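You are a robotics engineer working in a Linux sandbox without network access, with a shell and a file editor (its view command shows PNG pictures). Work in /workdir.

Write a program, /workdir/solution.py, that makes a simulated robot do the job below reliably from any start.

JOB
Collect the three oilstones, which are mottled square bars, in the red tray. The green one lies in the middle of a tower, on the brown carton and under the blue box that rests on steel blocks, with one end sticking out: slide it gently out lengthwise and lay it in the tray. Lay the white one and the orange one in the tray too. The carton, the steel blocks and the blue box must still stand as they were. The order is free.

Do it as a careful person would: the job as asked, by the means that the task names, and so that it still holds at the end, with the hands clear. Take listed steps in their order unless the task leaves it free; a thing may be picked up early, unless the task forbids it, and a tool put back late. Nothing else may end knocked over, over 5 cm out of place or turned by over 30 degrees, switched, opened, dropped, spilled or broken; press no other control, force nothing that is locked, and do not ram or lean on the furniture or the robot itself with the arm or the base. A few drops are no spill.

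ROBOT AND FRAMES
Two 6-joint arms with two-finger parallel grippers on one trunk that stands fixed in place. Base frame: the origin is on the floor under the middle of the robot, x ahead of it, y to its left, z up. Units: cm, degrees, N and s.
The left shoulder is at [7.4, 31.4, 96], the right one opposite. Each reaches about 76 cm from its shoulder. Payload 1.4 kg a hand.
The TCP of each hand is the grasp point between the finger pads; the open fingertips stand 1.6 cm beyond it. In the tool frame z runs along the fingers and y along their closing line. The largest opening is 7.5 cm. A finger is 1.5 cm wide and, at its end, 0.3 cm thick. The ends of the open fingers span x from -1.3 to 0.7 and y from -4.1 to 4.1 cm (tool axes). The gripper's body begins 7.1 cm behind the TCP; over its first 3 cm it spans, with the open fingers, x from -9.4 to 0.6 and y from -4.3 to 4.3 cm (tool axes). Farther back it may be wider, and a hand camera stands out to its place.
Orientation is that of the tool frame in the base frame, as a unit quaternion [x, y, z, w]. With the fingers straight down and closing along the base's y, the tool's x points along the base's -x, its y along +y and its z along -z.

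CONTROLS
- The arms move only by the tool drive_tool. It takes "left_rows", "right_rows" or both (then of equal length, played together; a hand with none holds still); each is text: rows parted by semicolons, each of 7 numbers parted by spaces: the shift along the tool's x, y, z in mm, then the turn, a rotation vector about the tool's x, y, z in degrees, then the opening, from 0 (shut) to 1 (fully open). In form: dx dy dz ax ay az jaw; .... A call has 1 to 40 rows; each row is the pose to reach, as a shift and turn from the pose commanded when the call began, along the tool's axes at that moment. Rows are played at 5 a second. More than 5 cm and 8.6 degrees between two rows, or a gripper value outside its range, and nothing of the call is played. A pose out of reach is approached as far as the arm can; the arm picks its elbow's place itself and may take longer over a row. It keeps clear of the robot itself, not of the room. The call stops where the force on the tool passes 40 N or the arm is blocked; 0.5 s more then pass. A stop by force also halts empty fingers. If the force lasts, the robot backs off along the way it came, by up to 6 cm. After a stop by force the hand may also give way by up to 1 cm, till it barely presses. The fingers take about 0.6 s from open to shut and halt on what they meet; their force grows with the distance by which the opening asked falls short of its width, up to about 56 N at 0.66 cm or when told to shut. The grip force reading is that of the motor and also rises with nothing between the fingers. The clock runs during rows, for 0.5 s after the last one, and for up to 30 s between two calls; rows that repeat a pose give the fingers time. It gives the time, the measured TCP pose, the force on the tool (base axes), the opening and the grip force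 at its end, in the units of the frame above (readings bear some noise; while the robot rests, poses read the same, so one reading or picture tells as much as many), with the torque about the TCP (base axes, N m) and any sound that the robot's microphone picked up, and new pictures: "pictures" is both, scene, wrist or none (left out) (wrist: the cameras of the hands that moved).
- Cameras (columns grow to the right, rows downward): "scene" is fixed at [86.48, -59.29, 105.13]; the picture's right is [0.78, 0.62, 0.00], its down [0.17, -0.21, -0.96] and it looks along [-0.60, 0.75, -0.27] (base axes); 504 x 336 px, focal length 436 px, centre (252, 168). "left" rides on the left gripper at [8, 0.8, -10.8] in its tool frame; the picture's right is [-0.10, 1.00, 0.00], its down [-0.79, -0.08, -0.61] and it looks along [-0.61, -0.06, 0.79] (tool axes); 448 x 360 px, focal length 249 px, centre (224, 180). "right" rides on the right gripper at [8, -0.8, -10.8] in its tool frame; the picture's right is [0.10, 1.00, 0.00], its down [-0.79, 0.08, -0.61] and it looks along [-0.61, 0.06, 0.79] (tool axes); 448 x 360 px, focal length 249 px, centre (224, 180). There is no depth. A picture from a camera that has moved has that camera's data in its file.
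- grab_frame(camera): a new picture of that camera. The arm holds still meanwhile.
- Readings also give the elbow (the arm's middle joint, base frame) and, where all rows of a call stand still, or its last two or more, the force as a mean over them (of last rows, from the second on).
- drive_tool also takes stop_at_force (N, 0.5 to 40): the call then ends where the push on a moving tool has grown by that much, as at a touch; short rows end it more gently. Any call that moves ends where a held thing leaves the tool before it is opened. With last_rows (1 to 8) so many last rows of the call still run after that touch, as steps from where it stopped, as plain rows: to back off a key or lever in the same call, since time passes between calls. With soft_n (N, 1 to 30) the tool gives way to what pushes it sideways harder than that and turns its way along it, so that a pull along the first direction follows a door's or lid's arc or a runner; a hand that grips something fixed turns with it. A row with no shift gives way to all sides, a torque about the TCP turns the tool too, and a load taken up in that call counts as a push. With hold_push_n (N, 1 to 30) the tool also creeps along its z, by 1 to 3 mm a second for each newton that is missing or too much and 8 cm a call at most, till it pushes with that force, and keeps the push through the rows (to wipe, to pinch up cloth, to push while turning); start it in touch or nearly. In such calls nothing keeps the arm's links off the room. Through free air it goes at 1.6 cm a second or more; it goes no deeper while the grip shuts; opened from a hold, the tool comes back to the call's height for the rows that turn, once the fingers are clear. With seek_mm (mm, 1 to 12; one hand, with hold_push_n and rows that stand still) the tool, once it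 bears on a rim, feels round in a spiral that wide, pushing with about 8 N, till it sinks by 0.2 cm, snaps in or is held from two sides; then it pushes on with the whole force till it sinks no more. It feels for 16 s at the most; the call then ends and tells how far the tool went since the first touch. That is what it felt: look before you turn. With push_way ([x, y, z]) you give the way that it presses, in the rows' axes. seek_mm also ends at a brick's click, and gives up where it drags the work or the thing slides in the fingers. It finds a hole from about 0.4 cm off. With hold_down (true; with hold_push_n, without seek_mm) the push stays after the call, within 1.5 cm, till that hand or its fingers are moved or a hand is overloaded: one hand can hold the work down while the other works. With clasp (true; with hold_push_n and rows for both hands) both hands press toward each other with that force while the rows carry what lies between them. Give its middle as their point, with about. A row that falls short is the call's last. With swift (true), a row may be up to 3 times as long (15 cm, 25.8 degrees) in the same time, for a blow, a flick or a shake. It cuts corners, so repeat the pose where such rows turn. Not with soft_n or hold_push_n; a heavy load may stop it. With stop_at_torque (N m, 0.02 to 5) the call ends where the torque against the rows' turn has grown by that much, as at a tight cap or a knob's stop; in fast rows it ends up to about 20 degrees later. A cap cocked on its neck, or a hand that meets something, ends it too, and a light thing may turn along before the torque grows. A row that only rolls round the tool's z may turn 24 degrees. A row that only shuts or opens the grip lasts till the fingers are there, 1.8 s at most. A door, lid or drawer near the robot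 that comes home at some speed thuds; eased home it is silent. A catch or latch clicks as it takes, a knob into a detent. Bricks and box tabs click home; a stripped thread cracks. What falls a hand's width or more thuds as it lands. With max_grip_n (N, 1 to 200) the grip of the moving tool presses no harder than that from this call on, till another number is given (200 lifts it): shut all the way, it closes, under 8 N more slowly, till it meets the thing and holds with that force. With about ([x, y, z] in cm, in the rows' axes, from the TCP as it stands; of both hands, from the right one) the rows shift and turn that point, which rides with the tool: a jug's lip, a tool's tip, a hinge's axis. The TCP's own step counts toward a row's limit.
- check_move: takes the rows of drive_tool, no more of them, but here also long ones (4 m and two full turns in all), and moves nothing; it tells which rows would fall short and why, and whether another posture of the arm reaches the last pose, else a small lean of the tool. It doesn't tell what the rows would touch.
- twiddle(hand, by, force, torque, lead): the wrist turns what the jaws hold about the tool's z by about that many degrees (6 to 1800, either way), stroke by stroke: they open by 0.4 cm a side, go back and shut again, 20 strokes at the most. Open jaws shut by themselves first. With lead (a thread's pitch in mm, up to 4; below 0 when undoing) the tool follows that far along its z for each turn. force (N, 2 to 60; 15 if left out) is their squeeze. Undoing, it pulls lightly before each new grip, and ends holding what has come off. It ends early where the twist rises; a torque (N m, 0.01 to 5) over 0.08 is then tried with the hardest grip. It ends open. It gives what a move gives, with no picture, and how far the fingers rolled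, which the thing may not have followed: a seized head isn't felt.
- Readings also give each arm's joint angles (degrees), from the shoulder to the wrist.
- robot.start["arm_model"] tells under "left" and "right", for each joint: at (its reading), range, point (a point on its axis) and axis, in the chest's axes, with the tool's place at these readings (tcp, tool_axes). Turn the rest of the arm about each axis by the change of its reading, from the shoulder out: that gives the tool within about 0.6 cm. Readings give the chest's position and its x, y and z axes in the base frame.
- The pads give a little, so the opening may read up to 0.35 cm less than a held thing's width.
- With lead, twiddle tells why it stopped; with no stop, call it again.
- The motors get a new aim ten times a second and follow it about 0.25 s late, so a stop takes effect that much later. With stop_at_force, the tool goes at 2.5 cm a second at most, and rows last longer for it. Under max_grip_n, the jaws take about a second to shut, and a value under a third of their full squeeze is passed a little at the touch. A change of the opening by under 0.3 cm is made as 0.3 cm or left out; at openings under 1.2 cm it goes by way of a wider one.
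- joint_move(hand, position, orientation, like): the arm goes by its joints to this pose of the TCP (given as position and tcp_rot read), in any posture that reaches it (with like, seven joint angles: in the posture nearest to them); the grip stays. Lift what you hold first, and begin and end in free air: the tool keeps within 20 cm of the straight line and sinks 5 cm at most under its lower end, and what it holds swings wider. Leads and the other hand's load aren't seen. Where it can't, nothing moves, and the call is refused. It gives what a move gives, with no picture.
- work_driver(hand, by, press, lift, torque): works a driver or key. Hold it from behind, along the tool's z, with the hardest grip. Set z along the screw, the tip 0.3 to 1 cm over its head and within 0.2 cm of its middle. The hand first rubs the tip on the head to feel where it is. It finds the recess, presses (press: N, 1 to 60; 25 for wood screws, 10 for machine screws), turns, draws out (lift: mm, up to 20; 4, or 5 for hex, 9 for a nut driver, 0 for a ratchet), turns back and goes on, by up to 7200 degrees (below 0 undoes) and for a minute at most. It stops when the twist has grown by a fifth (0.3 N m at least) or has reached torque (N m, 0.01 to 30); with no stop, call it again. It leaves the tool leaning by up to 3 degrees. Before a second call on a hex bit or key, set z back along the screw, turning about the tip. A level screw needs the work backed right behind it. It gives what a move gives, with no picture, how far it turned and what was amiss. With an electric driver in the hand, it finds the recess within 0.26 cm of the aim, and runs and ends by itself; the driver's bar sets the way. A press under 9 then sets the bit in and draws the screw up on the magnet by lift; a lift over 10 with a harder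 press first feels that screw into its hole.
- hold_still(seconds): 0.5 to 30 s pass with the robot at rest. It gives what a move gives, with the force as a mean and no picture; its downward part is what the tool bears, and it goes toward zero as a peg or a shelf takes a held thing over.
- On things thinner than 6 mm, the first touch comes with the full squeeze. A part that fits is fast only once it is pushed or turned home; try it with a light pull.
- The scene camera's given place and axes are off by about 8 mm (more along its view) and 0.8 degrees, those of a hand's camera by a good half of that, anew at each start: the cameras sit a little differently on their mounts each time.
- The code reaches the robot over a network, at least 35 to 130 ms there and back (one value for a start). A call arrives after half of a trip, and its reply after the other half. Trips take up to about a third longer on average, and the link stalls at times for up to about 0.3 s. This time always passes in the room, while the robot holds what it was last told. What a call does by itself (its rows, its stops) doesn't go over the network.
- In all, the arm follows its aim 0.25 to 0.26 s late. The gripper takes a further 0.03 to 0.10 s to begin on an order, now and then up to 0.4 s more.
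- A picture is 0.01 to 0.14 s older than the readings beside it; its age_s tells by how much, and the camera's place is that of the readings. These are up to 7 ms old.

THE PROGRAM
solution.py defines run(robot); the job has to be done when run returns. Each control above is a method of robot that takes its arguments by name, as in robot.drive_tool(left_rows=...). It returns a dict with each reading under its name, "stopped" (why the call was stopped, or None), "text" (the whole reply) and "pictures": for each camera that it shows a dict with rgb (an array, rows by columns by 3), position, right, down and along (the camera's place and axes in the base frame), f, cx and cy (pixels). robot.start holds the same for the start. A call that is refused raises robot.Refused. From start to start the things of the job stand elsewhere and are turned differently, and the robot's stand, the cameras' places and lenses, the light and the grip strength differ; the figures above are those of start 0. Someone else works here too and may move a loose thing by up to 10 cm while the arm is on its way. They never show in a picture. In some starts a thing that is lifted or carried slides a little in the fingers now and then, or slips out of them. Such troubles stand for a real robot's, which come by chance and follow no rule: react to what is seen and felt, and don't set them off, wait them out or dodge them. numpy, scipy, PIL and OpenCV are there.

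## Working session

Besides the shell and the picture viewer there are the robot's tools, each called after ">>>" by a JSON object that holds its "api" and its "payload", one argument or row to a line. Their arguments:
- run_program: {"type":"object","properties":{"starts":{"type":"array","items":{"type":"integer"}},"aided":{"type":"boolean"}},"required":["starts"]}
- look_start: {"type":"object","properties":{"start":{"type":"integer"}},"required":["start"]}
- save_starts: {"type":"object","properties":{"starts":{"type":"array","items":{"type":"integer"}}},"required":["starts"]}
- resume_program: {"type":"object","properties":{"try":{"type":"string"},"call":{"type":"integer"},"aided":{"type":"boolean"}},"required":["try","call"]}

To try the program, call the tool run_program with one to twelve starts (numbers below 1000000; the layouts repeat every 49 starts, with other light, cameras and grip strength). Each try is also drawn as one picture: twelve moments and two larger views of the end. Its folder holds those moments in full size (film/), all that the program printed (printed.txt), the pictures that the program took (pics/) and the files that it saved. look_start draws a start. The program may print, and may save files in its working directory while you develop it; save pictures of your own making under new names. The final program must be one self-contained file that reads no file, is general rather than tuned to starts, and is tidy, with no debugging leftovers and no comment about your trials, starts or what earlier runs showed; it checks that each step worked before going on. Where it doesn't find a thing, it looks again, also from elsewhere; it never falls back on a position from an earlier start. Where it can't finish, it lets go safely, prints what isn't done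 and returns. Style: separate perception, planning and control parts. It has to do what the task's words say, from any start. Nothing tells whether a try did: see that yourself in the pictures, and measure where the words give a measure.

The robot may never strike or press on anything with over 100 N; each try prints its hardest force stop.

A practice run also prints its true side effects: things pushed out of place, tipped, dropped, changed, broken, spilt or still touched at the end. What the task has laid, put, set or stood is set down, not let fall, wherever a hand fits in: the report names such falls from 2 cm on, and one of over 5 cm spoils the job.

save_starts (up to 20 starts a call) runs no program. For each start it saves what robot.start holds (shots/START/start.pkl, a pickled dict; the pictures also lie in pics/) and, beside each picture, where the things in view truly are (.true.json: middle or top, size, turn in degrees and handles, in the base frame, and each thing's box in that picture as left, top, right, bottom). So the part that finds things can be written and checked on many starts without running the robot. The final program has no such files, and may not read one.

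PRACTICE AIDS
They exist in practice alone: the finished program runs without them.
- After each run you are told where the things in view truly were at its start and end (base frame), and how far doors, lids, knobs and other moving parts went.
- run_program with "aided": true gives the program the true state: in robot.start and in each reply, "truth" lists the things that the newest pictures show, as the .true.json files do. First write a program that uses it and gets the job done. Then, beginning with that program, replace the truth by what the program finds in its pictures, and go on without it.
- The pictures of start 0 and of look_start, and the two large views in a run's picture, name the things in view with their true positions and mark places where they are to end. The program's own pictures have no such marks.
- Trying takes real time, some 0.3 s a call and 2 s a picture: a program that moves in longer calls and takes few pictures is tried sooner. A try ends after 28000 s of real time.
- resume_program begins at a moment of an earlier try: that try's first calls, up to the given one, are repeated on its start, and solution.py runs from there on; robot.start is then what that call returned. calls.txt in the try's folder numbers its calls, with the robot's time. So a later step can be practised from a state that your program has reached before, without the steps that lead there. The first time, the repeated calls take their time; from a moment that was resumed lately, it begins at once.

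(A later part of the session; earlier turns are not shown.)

```bash
cd /workdir && ls && wc -l src/*.py && cat mk.sh && cat src/a_geometry.py
```

```text
dev
mk.sh
pics
runs
shots
solution.py
src
start0
  160 src/a_geometry.py
  791 src/b_perception.py
  429 src/c_planning.py
  130 src/d_control.py
  291 src/e_job.py
 1801 total
#!/bin/sh
cd /workdir; if [ "$1" = final ]; then cat src/*.py > solution.py; else cat src/*.py dev/rec.py > solution.py; fi; python3 -c "import solution"
"""Collects three oilstones in a tray; the green one is slid out of its tower.

Perception fits box models to the edges in the pictures and calibrates the arms
on the way. Planning picks grasps, places and paths that are in reach and clear.
Control moves the hands and checks each step. Lengths are in cm and angles in
degrees; a pose is a 4 x 4 matrix, in the base frame unless said otherwise.
"""
import itertools
from collections import namedtuple
from contextlib import contextmanager, suppress
from functools import lru_cache

import cv2
import numpy as np
from scipy.spatial.transform import Rotation

# ==============================================================================
# Geometry
# ==============================================================================

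X, Y, UP = np.eye(3)
SIDES = ("left", "right")
CORNERS = np.array(list(itertools.product((-1.0, 1.0), repeat=3)))


def unit(vector):
    return vector / (np.linalg.norm(vector, axis=-1, keepdims=True) + 1e-12)


def grid(*axes):
    """Every combination of the given values, one in each row."""
    return np.stack(np.meshgrid(*axes, indexing="ij"), -1).reshape(-1, len(axes)).astype(float)


def make_pose(shift=(0, 0, 0), turn=(0, 0, 0)):
    """The pose (or poses) with a shift and a rotation vector."""
    shift, turn = np.broadcast_arrays(np.asarray(shift, float), np.radians(turn))
    angle = np.linalg.norm(turn, axis=-1)[..., None, None]
    cross = np.cross(np.eye(3), unit(turn)[..., None, :])
    pose = np.zeros(shift.shape[:-1] + (4, 4))
    pose[..., :3, :3] = np.eye(3) + np.sin(angle) * cross + (1 - np.cos(angle)) * cross @ cross
    pose[..., :3, 3] = shift
    pose[..., 3, 3] = 1
    return pose


def spin(axis, angle):
    return make_pose(turn=np.multiply.outer(angle, axis))


def axes_pose(position, *axes):
    pose = make_pose(position)
    pose[:3, :3] = Rotation.from_matrix(np.column_stack(axes)).as_matrix()
    return pose


def origin(pose):
    return pose[..., :3, 3]


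def heading(pose):
    return np.degrees(np.arctan2(pose[..., 1, 0], pose[..., 0, 0]))


def invert(pose):
    return np.linalg.inv(pose)


def carry(pose, points):
    """Points given in a frame (or in many), seen from outside."""
    return points @ np.swapaxes(pose[..., :3, :3], -1, -2) + origin(pose)[..., None, :]


def nudge(pose, shift=(0, 0, 0), turn=(0, 0, 0)):
    """The pose shifted, and turned about its own origin, in the outer axes."""
    moved = make_pose(shift, turn) @ pose
    moved[..., :3, 3] = origin(pose) + shift
    return moved


def gap(start, end):
    """The shift and turn that nudge one pose into another, as six numbers."""
    turn = Rotation.from_matrix(end[..., :3, :3] @ np.swapaxes(start[..., :3, :3], -1, -2))
    return np.concatenate([origin(end) - origin(start), turn.as_rotvec(degrees=True)], -1)


def span(change):
    """How far and by what angle such six numbers move a pose."""
    return np.linalg.norm(change[..., :3], axis=-1), np.linalg.norm(change[..., 3:], axis=-1)


def box_distance(local, half):
    """Signed distance from a box of points that are given in its frame."""
    over = np.abs(local) - half
    return np.linalg.norm(np.maximum(over, 0), axis=-1) + np.minimum(over.max(-1), 0)


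def box_hides(eye, points, half):
    """Whether a box lies between the eye and the points, all in its frame."""
    rays = points - eye
    rays = np.where(np.abs(rays) < 1e-9, 1e-9, rays)
    first, second = (-half - eye) / rays, (half - eye) / rays
    enter, leave = np.minimum(first, second).max(-1), np.maximum(first, second).min(-1)
    return (enter < leave) & (enter < 1) & (leave > 0)


class Arm:
    """Kinematics of one arm in closed form, for one pose or many."""

    SHOULDER, UPPER, FORE, LINK, HAND, TCP_OFFSET = 2.0, 26.4, 25.22, 7.4, 16.63, 4.4
    FORE_BEND = 13.76

    def __init__(self, side, start):
        model = start["arm_model"][side]
        self.limits = np.array(model["range"], float)[[0, 1, 3, 4, 5, 6]]
        self.base = np.array(start["chest position"]) + np.array(model["point"][0]) * [1, 1, 0]
        self.sense = model["axis"][0][2]

    def chain(self, joints):
        """The tool's pose, the elbow's place and the pose of the wrist link."""
        first, shoulder, elbow, pitch, swing, roll = np.moveaxis(joints, -1, 0)
        upper = (make_pose(self.base) @ spin(UP, self.sense * first)
                 @ make_pose(self.SHOULDER * X) @ spin(Y, shoulder - 90))
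        fore = upper @ make_pose(self.UPPER * X) @ spin(Y, elbow - self.FORE_BEND)
        link = fore @ make_pose(self.FORE * X) @ spin(Y, pitch + self.FORE_BEND)
        tool = (link @ make_pose(self.LINK * X) @ spin(UP, self.sense * (90 - swing))
                @ spin(X, self.sense * roll) @ make_pose([self.HAND, 0, -self.TCP_OFFSET], 90 * Y))
        return tool, origin(fore), link

    def forward(self, joints):
        return self.chain(joints)[0]

    def inverse(self, tool):
        """The joint angles for a pose, with the elbow never quite straight, and the reach left over."""
        across, along = tool[..., :3, 0], tool[..., :3, 2]
        wrist = origin(tool) - self.HAND * along - self.TCP_OFFSET * across - self.base
        bearing = np.arctan2(wrist[..., 1], wrist[..., 0])
        cos, sin = np.cos(bearing), np.sin(bearing)
        pitch = np.arctan2(-along[..., 2], along[..., 0] * cos + along[..., 1] * sin)
        swing = np.arcsin(np.clip(along[..., 1] * cos - along[..., 0] * sin, -1, 1))
        out = np.hypot(wrist[..., 0], wrist[..., 1]) - self.SHOULDER - self.LINK * np.cos(pitch)
        rise = wrist[..., 2] + self.LINK * np.sin(pitch)
        span = np.clip(np.hypot(out, rise), 2, self.UPPER + self.FORE - 0.1)
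        excess = self.UPPER ** 2 - self.FORE ** 2
        upper = np.arctan2(rise, out) + np.arccos((span ** 2 + excess) / (2 * self.UPPER * span))
        fore = np.arctan2(rise, out) - np.arccos((span ** 2 - excess) / (2 * self.FORE * span))
        level = np.stack([-np.sin(pitch) * cos, -np.sin(pitch) * sin, -np.cos(pitch)], -1)
        roll = np.arctan2((across * np.cross(along, level)).sum(-1), (across * level).sum(-1))
        joints = np.degrees(np.stack([self.sense * bearing, -upper, upper - fore, pitch + fore,
                                      -self.sense * swing, self.sense * roll], -1))
        joints += [0, 90, self.FORE_BEND, -self.FORE_BEND, 90, 0]
        return joints, self.UPPER + self.FORE - np.hypot(out, rise)

    def slack(self, tool, errors):
        """How far a pose lies inside the reach and the joint ranges (cm; 4 degrees count as 1)."""
        joints, reach = self.inverse(tool)
        low, high = self.limits.T + errors
        return np.minimum(reach, np.minimum(joints - low, high - joints).min(-1) / 4)
```

```bash
cd /workdir && sed -n 1,420p src/b_perception.py
```

```text
# ==============================================================================
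# Perception
# ==============================================================================

BENCH_Z = 71.0
WORKSPACE = np.array([[27.0, -52.0], [88.0, 56.0]])
SEARCH_RADIUS = 13.0
TRACE_LIMIT = 44.0      # nearer to the robot than this, the bench is of no use for a regrasp
EDGE_CONTRAST = 0.22    # of the logarithm of the colour, across the bench's edge
CAPTURE = 36            # pixels by which an edge may lie off its expected place
SURE = 0.76             # the share of matching edges that leaves no doubt
STEEP = 30              # the slope from which on a stone stands rather than lies
GRAZING = (5, 25)       # angles of view between which a stone's place gets clear
SLID, MOVED, TUMBLED = 0.06, 0.12, 0.24    # how unlikely it is that a thing did so
TRAY_WALL, TRAY_FLOOR = 0.8, 0.5
SIZES = {"stone": (12, 2.5, 2.5), "tray": (20, 16, 2.4), "carton": (16, 14, 10),
         "box": (16, 11, 6), "steel": (6, 5, 4)}
STONE_LENGTH, STONE_WIDTH = SIZES["stone"][:2]
LOOSE_STONES = ("first loose", "second loose")   # the white and the orange one, as they are found
STONES = (*LOOSE_STONES, "green")
FULL_OPENING = 7.5

# How the tower is built: name, kind, place above the carton's foot, and turn. Its x axis
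# runs along the green stone, from the free end inward. Each part is then fitted by itself.
TOWER = (("carton", "carton", (0, 0, 5), 5), ("box", "box", (2, 4.5, 17), 0),
         ("near steel", "steel", (2, 4.5, 12), 0), ("far steel", "steel", (2, -4.5, 12), 0),
         ("green", "stone", (-4.1, -0.5, 11.25), 0))
TOWER_HEADING, TOWER_HEIGHT = 90.0, 20.0

# Outline of a finger as its camera sees it, in tool axes; y counts from the pad outward.
FINGER_OUTLINE = np.array([[-4.43, 0.11, -2.7], [-0.77, -0.06, 1.55], [0.51, -0.02, 1.74],
                           [0.63, 0.18, 1.46], [0.63, 0.65, -1.13], [0.65, 2.13, -4.72]])
MOUNTS = {side: axes_pose([8, 0.8 * sign, -10.8], [-0.0975 * sign, 0.9952, 0],
                          [-0.787, -0.077 * sign, -0.612], [-0.6092, -0.0597 * sign, 0.7908])
          for side, sign in zip(SIDES, (1, -1))}

# How a fallen stone may come to rest: the slope of its length, and its height above the bench.
RESTS = ((0, 0), (0, 2.4), (0, 10), (12, 0), (50, 0), (62, 0), (74, 0), (90, 0))

# By how much a hand's length and a shoulder's tilt usually differ from the arm's model.
USUAL_BUILD = (0.1, 0.0, -0.5, 0.0, -0.5, 0.0)

# Spreads (three shifts and three turns, or six joints) of what is not known exactly.
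JOINT_SPREAD = (0.7, 1.0, 1.4, 2.2, 2.2, 2.2)
BUILD_SPREAD = (0.2, 0.12, 0.3, 0.3, 0.35, 0.0)
MOUNT_SPREAD = (0.5, 0.35, 0.6, 0.6, 0.6, 0.6)
WOBBLE_SPREAD = np.array([0.15, 0.15, 0.15, 0.35, 0.35, 0.35])
SCENE_SPREAD = (0.8, 0.8, 0.8, 0.7, 0.7, 0.7)
MOVED_SPREAD = np.array([6.0, 6.0, 0.0, 0.0, 0.0, 35.0])
GUESS_SPREAD = np.array([0.8, 0.8, 0.0, 0.0, 0.0, 3.0])
TILT_SPREAD = np.array([0.0, 0.0, 0.7, 6.0, 6.0, 0.0])
LAID_SPREAD = (0.4, 0.4, 0.12, 0.3, 0.3, 3.0)
GRIPPED_SPREAD = (0.3, 0.03, 0.3, 0.3, 1.5, 0.3)
SLIDE_SPREAD = np.array([0.4, 0.0, 0.4, 0.0, 4.0, 0.0])


def soft_step(value):
    return 0.5 + 0.5 * np.tanh(value)


def blur(image, width):
    return cv2.GaussianBlur(image, (0, 0), width)


def sample(image, pixels, outside=0.0):
    flat = pixels.reshape(-1, pixels.shape[-2], 2).astype(np.float32)
    values = [cv2.remap(image, flat[k:k + 30000], None, cv2.INTER_LINEAR, borderValue=outside)
              for k in range(0, len(flat), 30000)]
    return np.concatenate(values).reshape(pixels.shape[:-1] + image.shape[2:])


class Picture:
    """One picture with its lens, and maps of how much each pixel looks like each kind of thing."""

    def __init__(self, camera, data):
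        self.camera = camera
        self.focal = data["f"]
        self.centre = np.array([data["cx"], data["cy"]]) - 0.5
        self.colour = np.log(blur(data["rgb"].astype(np.float32), 0.7) + 8)
        self.light = np.log(data["rgb"].mean(2, dtype=np.float32) + 80)
        self.red = self.colour[..., 0] - self.colour[..., 1]
        self.yellow = self.colour[..., 1] - self.colour[..., 2]
        self.maps = {
            "tray": soft_step((self.red - 0.7 * np.maximum(self.yellow, 0) - 0.16) / 0.12),
            "box": soft_step((-self.red - self.yellow - 0.25) / 0.15),
            "carton": soft_step((np.minimum(self.red, self.yellow - 0.06) - 0.16) / 0.08)}
        self.deep_red = soft_step((self.red - np.maximum(self.yellow, 0) - 0.35) / 0.1)
        self.clear = np.zeros_like(self.light)
        self.clear[2:-2, 2:-2] = 1

    def project(self, local):
        """Pixels of points that are given in the camera's frame."""
        depth = local[..., 2:]
        return np.where(depth > 1, local[..., :2] / np.maximum(depth, 1) * self.focal + self.centre, -99)

    def cover(self, mask, local, margin):
        """Strikes the convex shape of some points out of a mask."""
        local = np.c_[local[:, :2], np.maximum(local[:, 2], 1.01)]
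        hull = cv2.convexHull(np.round(self.project(local)).astype(np.int32))
        cv2.fillConvexPoly(mask, hull, 0)
        cv2.polylines(mask, [hull], True, 0, 2 * margin + 1)

    def bench_depth(self, camera):
        """For each pixel, how far away a stone on the bench would be."""
        rows, columns = np.indices(self.light.shape)
        rays = np.dstack([(np.dstack([columns, rows]) - self.centre) / self.focal, np.ones_like(rows)])
        return (origin(camera)[2] - BENCH_Z - 1.5) / np.maximum(-rays @ camera[2, :3], 0.01)

    def mottle(self, depth, pale):
        """How much each pixel looks like a stone at this depth: blotchy and, if so asked, pale."""
        scales = 3 * 1.5 ** np.arange(6)
        wanted = np.clip(self.focal / np.maximum(depth, 1), scales[0], scales[-1])
        paleness = 2.2 * (self.light - 5.4) - 4.5 * (self.yellow - self.red) - 3.5 * self.maps["tray"]
        level = np.zeros_like(self.light)
        for scale in scales:
            share = np.maximum(0, 1 - np.abs(np.log(wanted / scale)) / np.log(1.5))
            if np.any(share):
                down, right = np.gradient(blur(self.light, 0.25 * scale) * scale)
                a, b, c = (blur(part, 0.4 * scale) for part in (right * right, right * down, down * down))
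                weakest = np.maximum((a + c) / 2 - np.hypot((a - c) / 2, b), 1e-6)
                level += share * (1.2 * np.log(weakest / 0.065 ** 2) + pale * blur(paleness, 0.35 * scale))
        return soft_step(level)


class Thing:
    """A box in the room. Its pose is in the tool's frame while a hand holds it."""

    def __init__(self, name, kind):
        self.name, self.kind = name, kind
        self.half = np.array(SIZES[kind]) / 2
        self.anchor = np.eye(4)
        self.holder = None
        self.known = False

    def solids(self):
        """The boxes that the thing is made of: middles and half sizes, in its frame."""
        if self.kind != "tray":
            return [(np.zeros(3), self.half)]
        return [(sign * axis * (self.half - TRAY_WALL / 2), self.half * (1 - axis) + axis * TRAY_WALL / 2)
                for axis in (X, Y) for sign in (-1, 1)]

    def edge_points(self, eye, focal):
        """Points on the edges that face the eye: places, directions, edge numbers, on the outline."""
        step = np.clip(box_distance(eye, self.half) * 5 / focal, 0.2, 1.5)
        facing = np.where(np.abs(eye) > self.half, np.sign(eye), 0)
        rows = []
        for number, (axis, a, b) in enumerate(itertools.product(range(3), (-1, 1), (-1, 1))):
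            i, j = (axis + 1) % 3, (axis + 2) % 3
            faces = int(facing[i] == a) + int(facing[j] == b)
            if faces == 1 or (faces == 2 and self.kind not in ("tray", "steel")):
                reach = self.half[axis] - 0.3
                row = np.zeros((max(2, int(2 * reach / step)), 8))
                row[:, axis] = np.linspace(-reach, reach, len(row))
                row[:, [i, j, 3 + axis, 6, 7]] = a * self.half[i], b * self.half[j], 1, number, faces
                rows.append(row)
        rows = np.vstack(rows) if rows else np.zeros((0, 8))
        return rows[:, :3], rows[:, 3:6], rows[:, 6].astype(int), rows[:, 7] == 1

    def probes(self):
        """Points that must look like the thing, and points round it that must not."""
        def ring(margin, heights, count):
            x, y = self.half[:2] + margin
            long = grid(np.linspace(-x, x, count), (-y, y), heights)
            short = grid((-x, x), np.linspace(-y, y, max(3, round(count * y / x)))[1:-1], heights)
            return np.vstack([long, short])

        top = self.half[2]
        if self.kind == "stone":
            return ring(-0.6, (0.5 - top, top - 0.5), 8), ring(0.9, (-top, top + 0.3), 7)
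        return ring(-0.5, (0.6 - top, top - 0.4), 7), ring(1.3, (-top, top + 0.5), 7)


class Fit:
    """What aligning some things with one picture gave: a new belief and how well it is borne out."""

    def __init__(self, prior, cov, weight, pull, match, seen):
        self.cov = posterior(cov, weight)
        change = self.cov @ pull
        self.state = prior + change
        self.surprise = change @ (pull - weight @ change)
        self.match, self.seen = match, seen
        self.contrast = self.penalty = self.outline = self.steep = 0.0


class World:
    """A Kalman filter over the places of the things and the errors of arms and cameras."""

    def __init__(self, start):
        self.arms = {side: Arm(side, start) for side in SIDES}
        self.scene_pose = camera_pose(start["pictures"]["scene"])
        self.told_mounts = {side: invert(read_pose(start, side)) @ camera_pose(start["pictures"][side])
                            for side in SIDES}
        self.footholds, self.bench_traced = [], np.inf
        self.random = np.random.default_rng(0)
        parts = (*TOWER, ("tray", "tray"), *((name, "stone") for name in LOOSE_STONES))
        self.things = {name: Thing(name, kind) for name, kind, *_ in parts}
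        self.tower = [name for name, *_ in TOWER]
        spreads = {"scene": SCENE_SPREAD, **{name: np.zeros(6) for name in self.things}}
        for side in SIDES:
            spreads.update({(side, "joints"): JOINT_SPREAD, (side, "mount"): MOUNT_SPREAD,
                            (side, "build"): BUILD_SPREAD, (side, "wobble"): WOBBLE_SPREAD})
        self.slots = {key: slice(6 * k, 6 * k + 6) for k, key in enumerate(spreads)}
        self.state = np.zeros(6 * len(spreads))
        for side in SIDES:
            self.state[self.slots[side, "build"]] = USUAL_BUILD
        self.cov = np.diag(np.concatenate(list(spreads.values())) ** 2)
        self.joints, self.opening = {}, {}
        self.mount_known = dict.fromkeys(SIDES, False)
        self.read(start)
        self._build_tower()
        for name, thing in self.things.items():
            if name not in self.tower:
                thing.anchor = make_pose([*WORKSPACE.mean(0), BENCH_Z + thing.half[2]])
            for other in self.things:
                self.cov[self.slots[name].start + 2, self.slots[other].start + 2] += 0.3 ** 2

    def _build_tower(self):
        foot = make_pose([*WORKSPACE.mean(0), BENCH_Z], TOWER_HEADING * UP)
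        turning = np.zeros(len(self.state))
        for name, _, place, turn in TOWER:
            anchor = self.things[name].anchor = foot @ make_pose(place, turn * UP)
            slot = self.slots[name]
            turning[slot] = 4 * np.r_[np.cross(np.radians(UP), origin(anchor) - origin(foot)), UP]
            self.cov[slot, slot] = np.diag(np.array([0.15, 0.15, 0.03, 0, 0, 0.5]) ** 2)
        self.cov += np.outer(turning, turning)

    # ---- what is believed

    def _locate(self, side, pose):
        """Takes in a hand's reading; its small posture-bound error fades as it moves."""
        joints = self.arms[side].inverse(pose)[0]
        slot, keep = self.slots[side, "wobble"], np.exp(-np.abs(joints - self.joints.get(side, joints)).max() / 40)
        self.state[slot] *= keep
        self.cov[slot] *= keep
        self.cov[:, slot] *= keep
        self.cov[slot, slot] += np.diag(WOBBLE_SPREAD ** 2) * (1 - keep ** 2)
        self.joints[side] = joints

    def read(self, reply):
        for side in SIDES:
            self._locate(side, read_pose(reply, side))
            self.opening[side] = reply[side + "_grip_width"]

    def picture(self, camera, data):
        if camera in SIDES:
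            self._locate(camera, camera_pose(data) @ invert(self.told_mounts[camera]))
        return Picture(camera, data)

    def _part(self, key, state=None):
        return (self.state if state is None else state)[..., self.slots[key]]

    def _change(self, key, state=None):
        """A part of the state as a shift and a turn."""
        return np.split(self._part(key, state), 2, -1)

    def _build(self, side, state=None):
        """What an arm's model lacks at its shoulder and at its hand, as two poses."""
        (length, tilt), base = self._change((side, "build"), state), self.arms[side].base
        return make_pose(base, tilt) @ make_pose(-base), make_pose(length)

    def tool(self, side, state=None):
        """Where a hand truly is."""
        shoulder, hand = self._build(side, state)
        pose = self.arms[side].forward(self.joints[side] + self._part((side, "joints"), state))
        return nudge(shoulder @ pose @ hand, *self._change((side, "wobble"), state))

    def _as_modelled(self, side, poses):
        shoulder, hand = self._build(side)
        return invert(shoulder) @ poses @ invert(hand)

    def readings_for(self, side, poses):
        """The joint readings at which a hand is truly at these poses."""
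        shift, turn = self._change((side, "wobble"))
        poses = self._as_modelled(side, nudge(poses, -shift, -turn))
        return self.arms[side].inverse(poses)[0] - self._part((side, "joints"))

    def slack(self, side, poses):
        """How far true poses of a hand lie inside its reach."""
        return self.arms[side].slack(self._as_modelled(side, poses), self._part((side, "joints")))

    def camera(self, name, state=None):
        if name == "scene":
            return nudge(self.scene_pose, *self._change(name, state))
        return self.tool(name, state) @ nudge(MOUNTS[name], *self._change((name, "mount"), state))

    def pose(self, name, state=None):
        thing, (shift, turn) = self.things[name], self._change(name, state)
        if thing.holder:
            return self.tool(thing.holder, state) @ make_pose(shift, turn) @ thing.anchor
        return nudge(nudge(thing.anchor, turn=turn * UP), shift, turn * (1 - UP))

    def _moves_to(self, name, poses):
        """The changes of a loose thing's part of the state that would give it these poses."""
        anchor = self.things[name].anchor
        turned = poses @ invert(anchor)
        upward = turned[:, :3, 2]
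        tilt = unit(np.cross(UP, upward)) * np.degrees(np.arccos(np.clip(upward[:, 2:], -1, 1)))
        turn = tilt + np.outer(heading(make_pose(turn=-tilt) @ turned), UP)
        return np.c_[origin(poses) - origin(anchor), turn] - self._part(name)

    def put(self, name, pose, spread, holder=None):
        """Starts afresh with a thing, at a pose in the room or fixed to a hand."""
        thing, slot = self.things[name], self.slots[name]
        thing.anchor = invert(self.tool(holder)) @ pose if holder else pose
        thing.holder, thing.known = holder, True
        self.state[slot] = self.cov[slot] = self.cov[:, slot] = 0
        self.cov[slot, slot] = np.diag(np.square(spread))
        if name in self.tower:
            self.tower.remove(name)

    def place_of(self, name):
        return origin(self.pose(name))

    def ends(self, name):
        return carry(self.pose(name), np.outer((-1, 1), X) * STONE_LENGTH / 2)

    def slope(self, name):
        return np.degrees(np.arcsin(min(abs(self.pose(name)[2, 0]), 1)))

    def missing(self):
        return [name for name, thing in self.things.items() if not thing.known]

    def held(self):
        return next((name for name, thing in self.things.items() if thing.holder), None)

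    def grip(self, name, side, pose):
        """Notes that a hand has closed on a stone, which then lies square between the pads."""
        local = invert(self.tool(side)) @ pose
        across = np.sign(local[1, 1]) * Y
        along = unit(local[:3, 0] * (1 - Y))
        local = axes_pose(origin(local) * (1 - Y), along, across, np.cross(along, across))
        self.put(name, self.tool(side) @ local, GRIPPED_SPREAD, side)

    def release(self, name):
        """Notes that a stone has left the hand and come to lie flat on what is below it."""
        pose = self.pose(name)
        floor = self.bench_height()
        for below, rise in (("tray", TRAY_FLOOR), ("carton", SIZES["carton"][2])):
            if (np.abs(origin(invert(self.pose(below)) @ pose)) < self.things[below].half)[:2].all():
                floor += rise
        self.put(name, make_pose([*origin(pose)[:2], floor + STONE_WIDTH / 2], heading(pose) * UP), LAID_SPREAD)

    def loosen(self, name):
        """Notes that a stone may have been pushed."""
        self.put(name, self.pose(name), LAID_SPREAD)

    def forget(self, name):
        self.put(name, make_pose([*WORKSPACE.mean(0), self.bench_height() + STONE_WIDTH / 2]), LAID_SPREAD)
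        self.things[name].known = False

    def in_tower(self, name):
        """Whether some of a stone is still under the box, or all but."""
        gap_height = SIZES["steel"][2]
        half = self.things["box"].half
        ends = carry(invert(self.pose("box")), self.ends(name)) + (half[2] + gap_height / 2) * UP
        under = box_distance(ends, np.r_[half[:2], gap_height / 2]) < 0.7
        return bool(under.any()) and self.slope(name) < STEEP

    @contextmanager
    def without(self, name):
        """For a while, leaves a thing out of account."""
        thing = self.things[name]
        known, thing.known = thing.known, False
        yield
        thing.known = known

    def load(self, side):
        """The pose of what a hand holds, in its tool frame, or None."""
        for name, thing in self.things.items():
            if thing.holder == side:
                return invert(self.tool(side)) @ self.pose(name)
        return None

    def bench_height(self):
        return origin(self.pose("tray"))[2] - self.things["tray"].half[2]

    def in_tray(self, name):
        """Whether a stone is believed to lie flat on the tray's floor."""
        thing, tray = self.things[name], self.things["tray"]
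        corners = carry(invert(self.pose("tray")) @ self.pose(name), CORNERS * thing.half)
        inside = (np.abs(corners[:, :2]) < tray.half[:2] - TRAY_WALL + 0.5).all()
        low = corners[:, 2].max() < TRAY_FLOOR - tray.half[2] + STONE_WIDTH + 1.0
        return thing.known and not thing.holder and inside and low

    def bench_area(self):
        """Corners of a rectangle that is surely bench: between the things, and as far as it was traced."""
        low, high = np.min(self.footholds, 0), np.max(self.footholds, 0)
        return np.minimum(low, [self.bench_traced + 3, np.inf]), high

    def on_bench(self, points):
        low, high = self.bench_area()
        return ((points[..., :2] >= low) & (points[..., :2] <= high)).all(-1)

    # ---- fitting models to a picture

    def _frame(self, picture, name, state):
        """The pose of a thing, or of the camera's own fingers, in the camera's frame."""
        pose = self.tool(picture.camera, state) if name == "fingers" else self.pose(name, state)
        return invert(self.camera(picture.camera, state)) @ pose

    def _frame_slopes(self, picture, name, state):
        """How that frame shifts and turns with each number of the state."""
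        moved = self._frame(picture, name, state + 1e-3 * np.eye(len(state)))
        slopes = gap(self._frame(picture, name, state), moved).T / 1e-3
        return np.vstack([slopes[:3], np.radians(slopes[3:])])

    def _model_points(self, picture, name, state):
        """The edge points of a thing that the camera can see, and the share that they make up."""
        frame = self._frame(picture, name, state)
        if name == "fingers":
            points, ways, edges, outward = finger_points(self.opening[picture.camera])
            return (points, ways, edges, np.ones(len(points), bool), outward), 1.0
        points, ways, edges, outline = self.things[name].edge_points(origin(invert(frame)), picture.focal)
        if not len(points):
            return (points, ways, edges, outline, points), 0.0
        keep = self._visible(picture, carry(frame, points), state, name)
        return tuple(part[keep] for part in (points, ways, edges, outline, points)), keep.mean()

    def _visible(self, picture, local, state, name=None):
        """Which points, given in the camera's frame, are in the picture and not hidden."""
```

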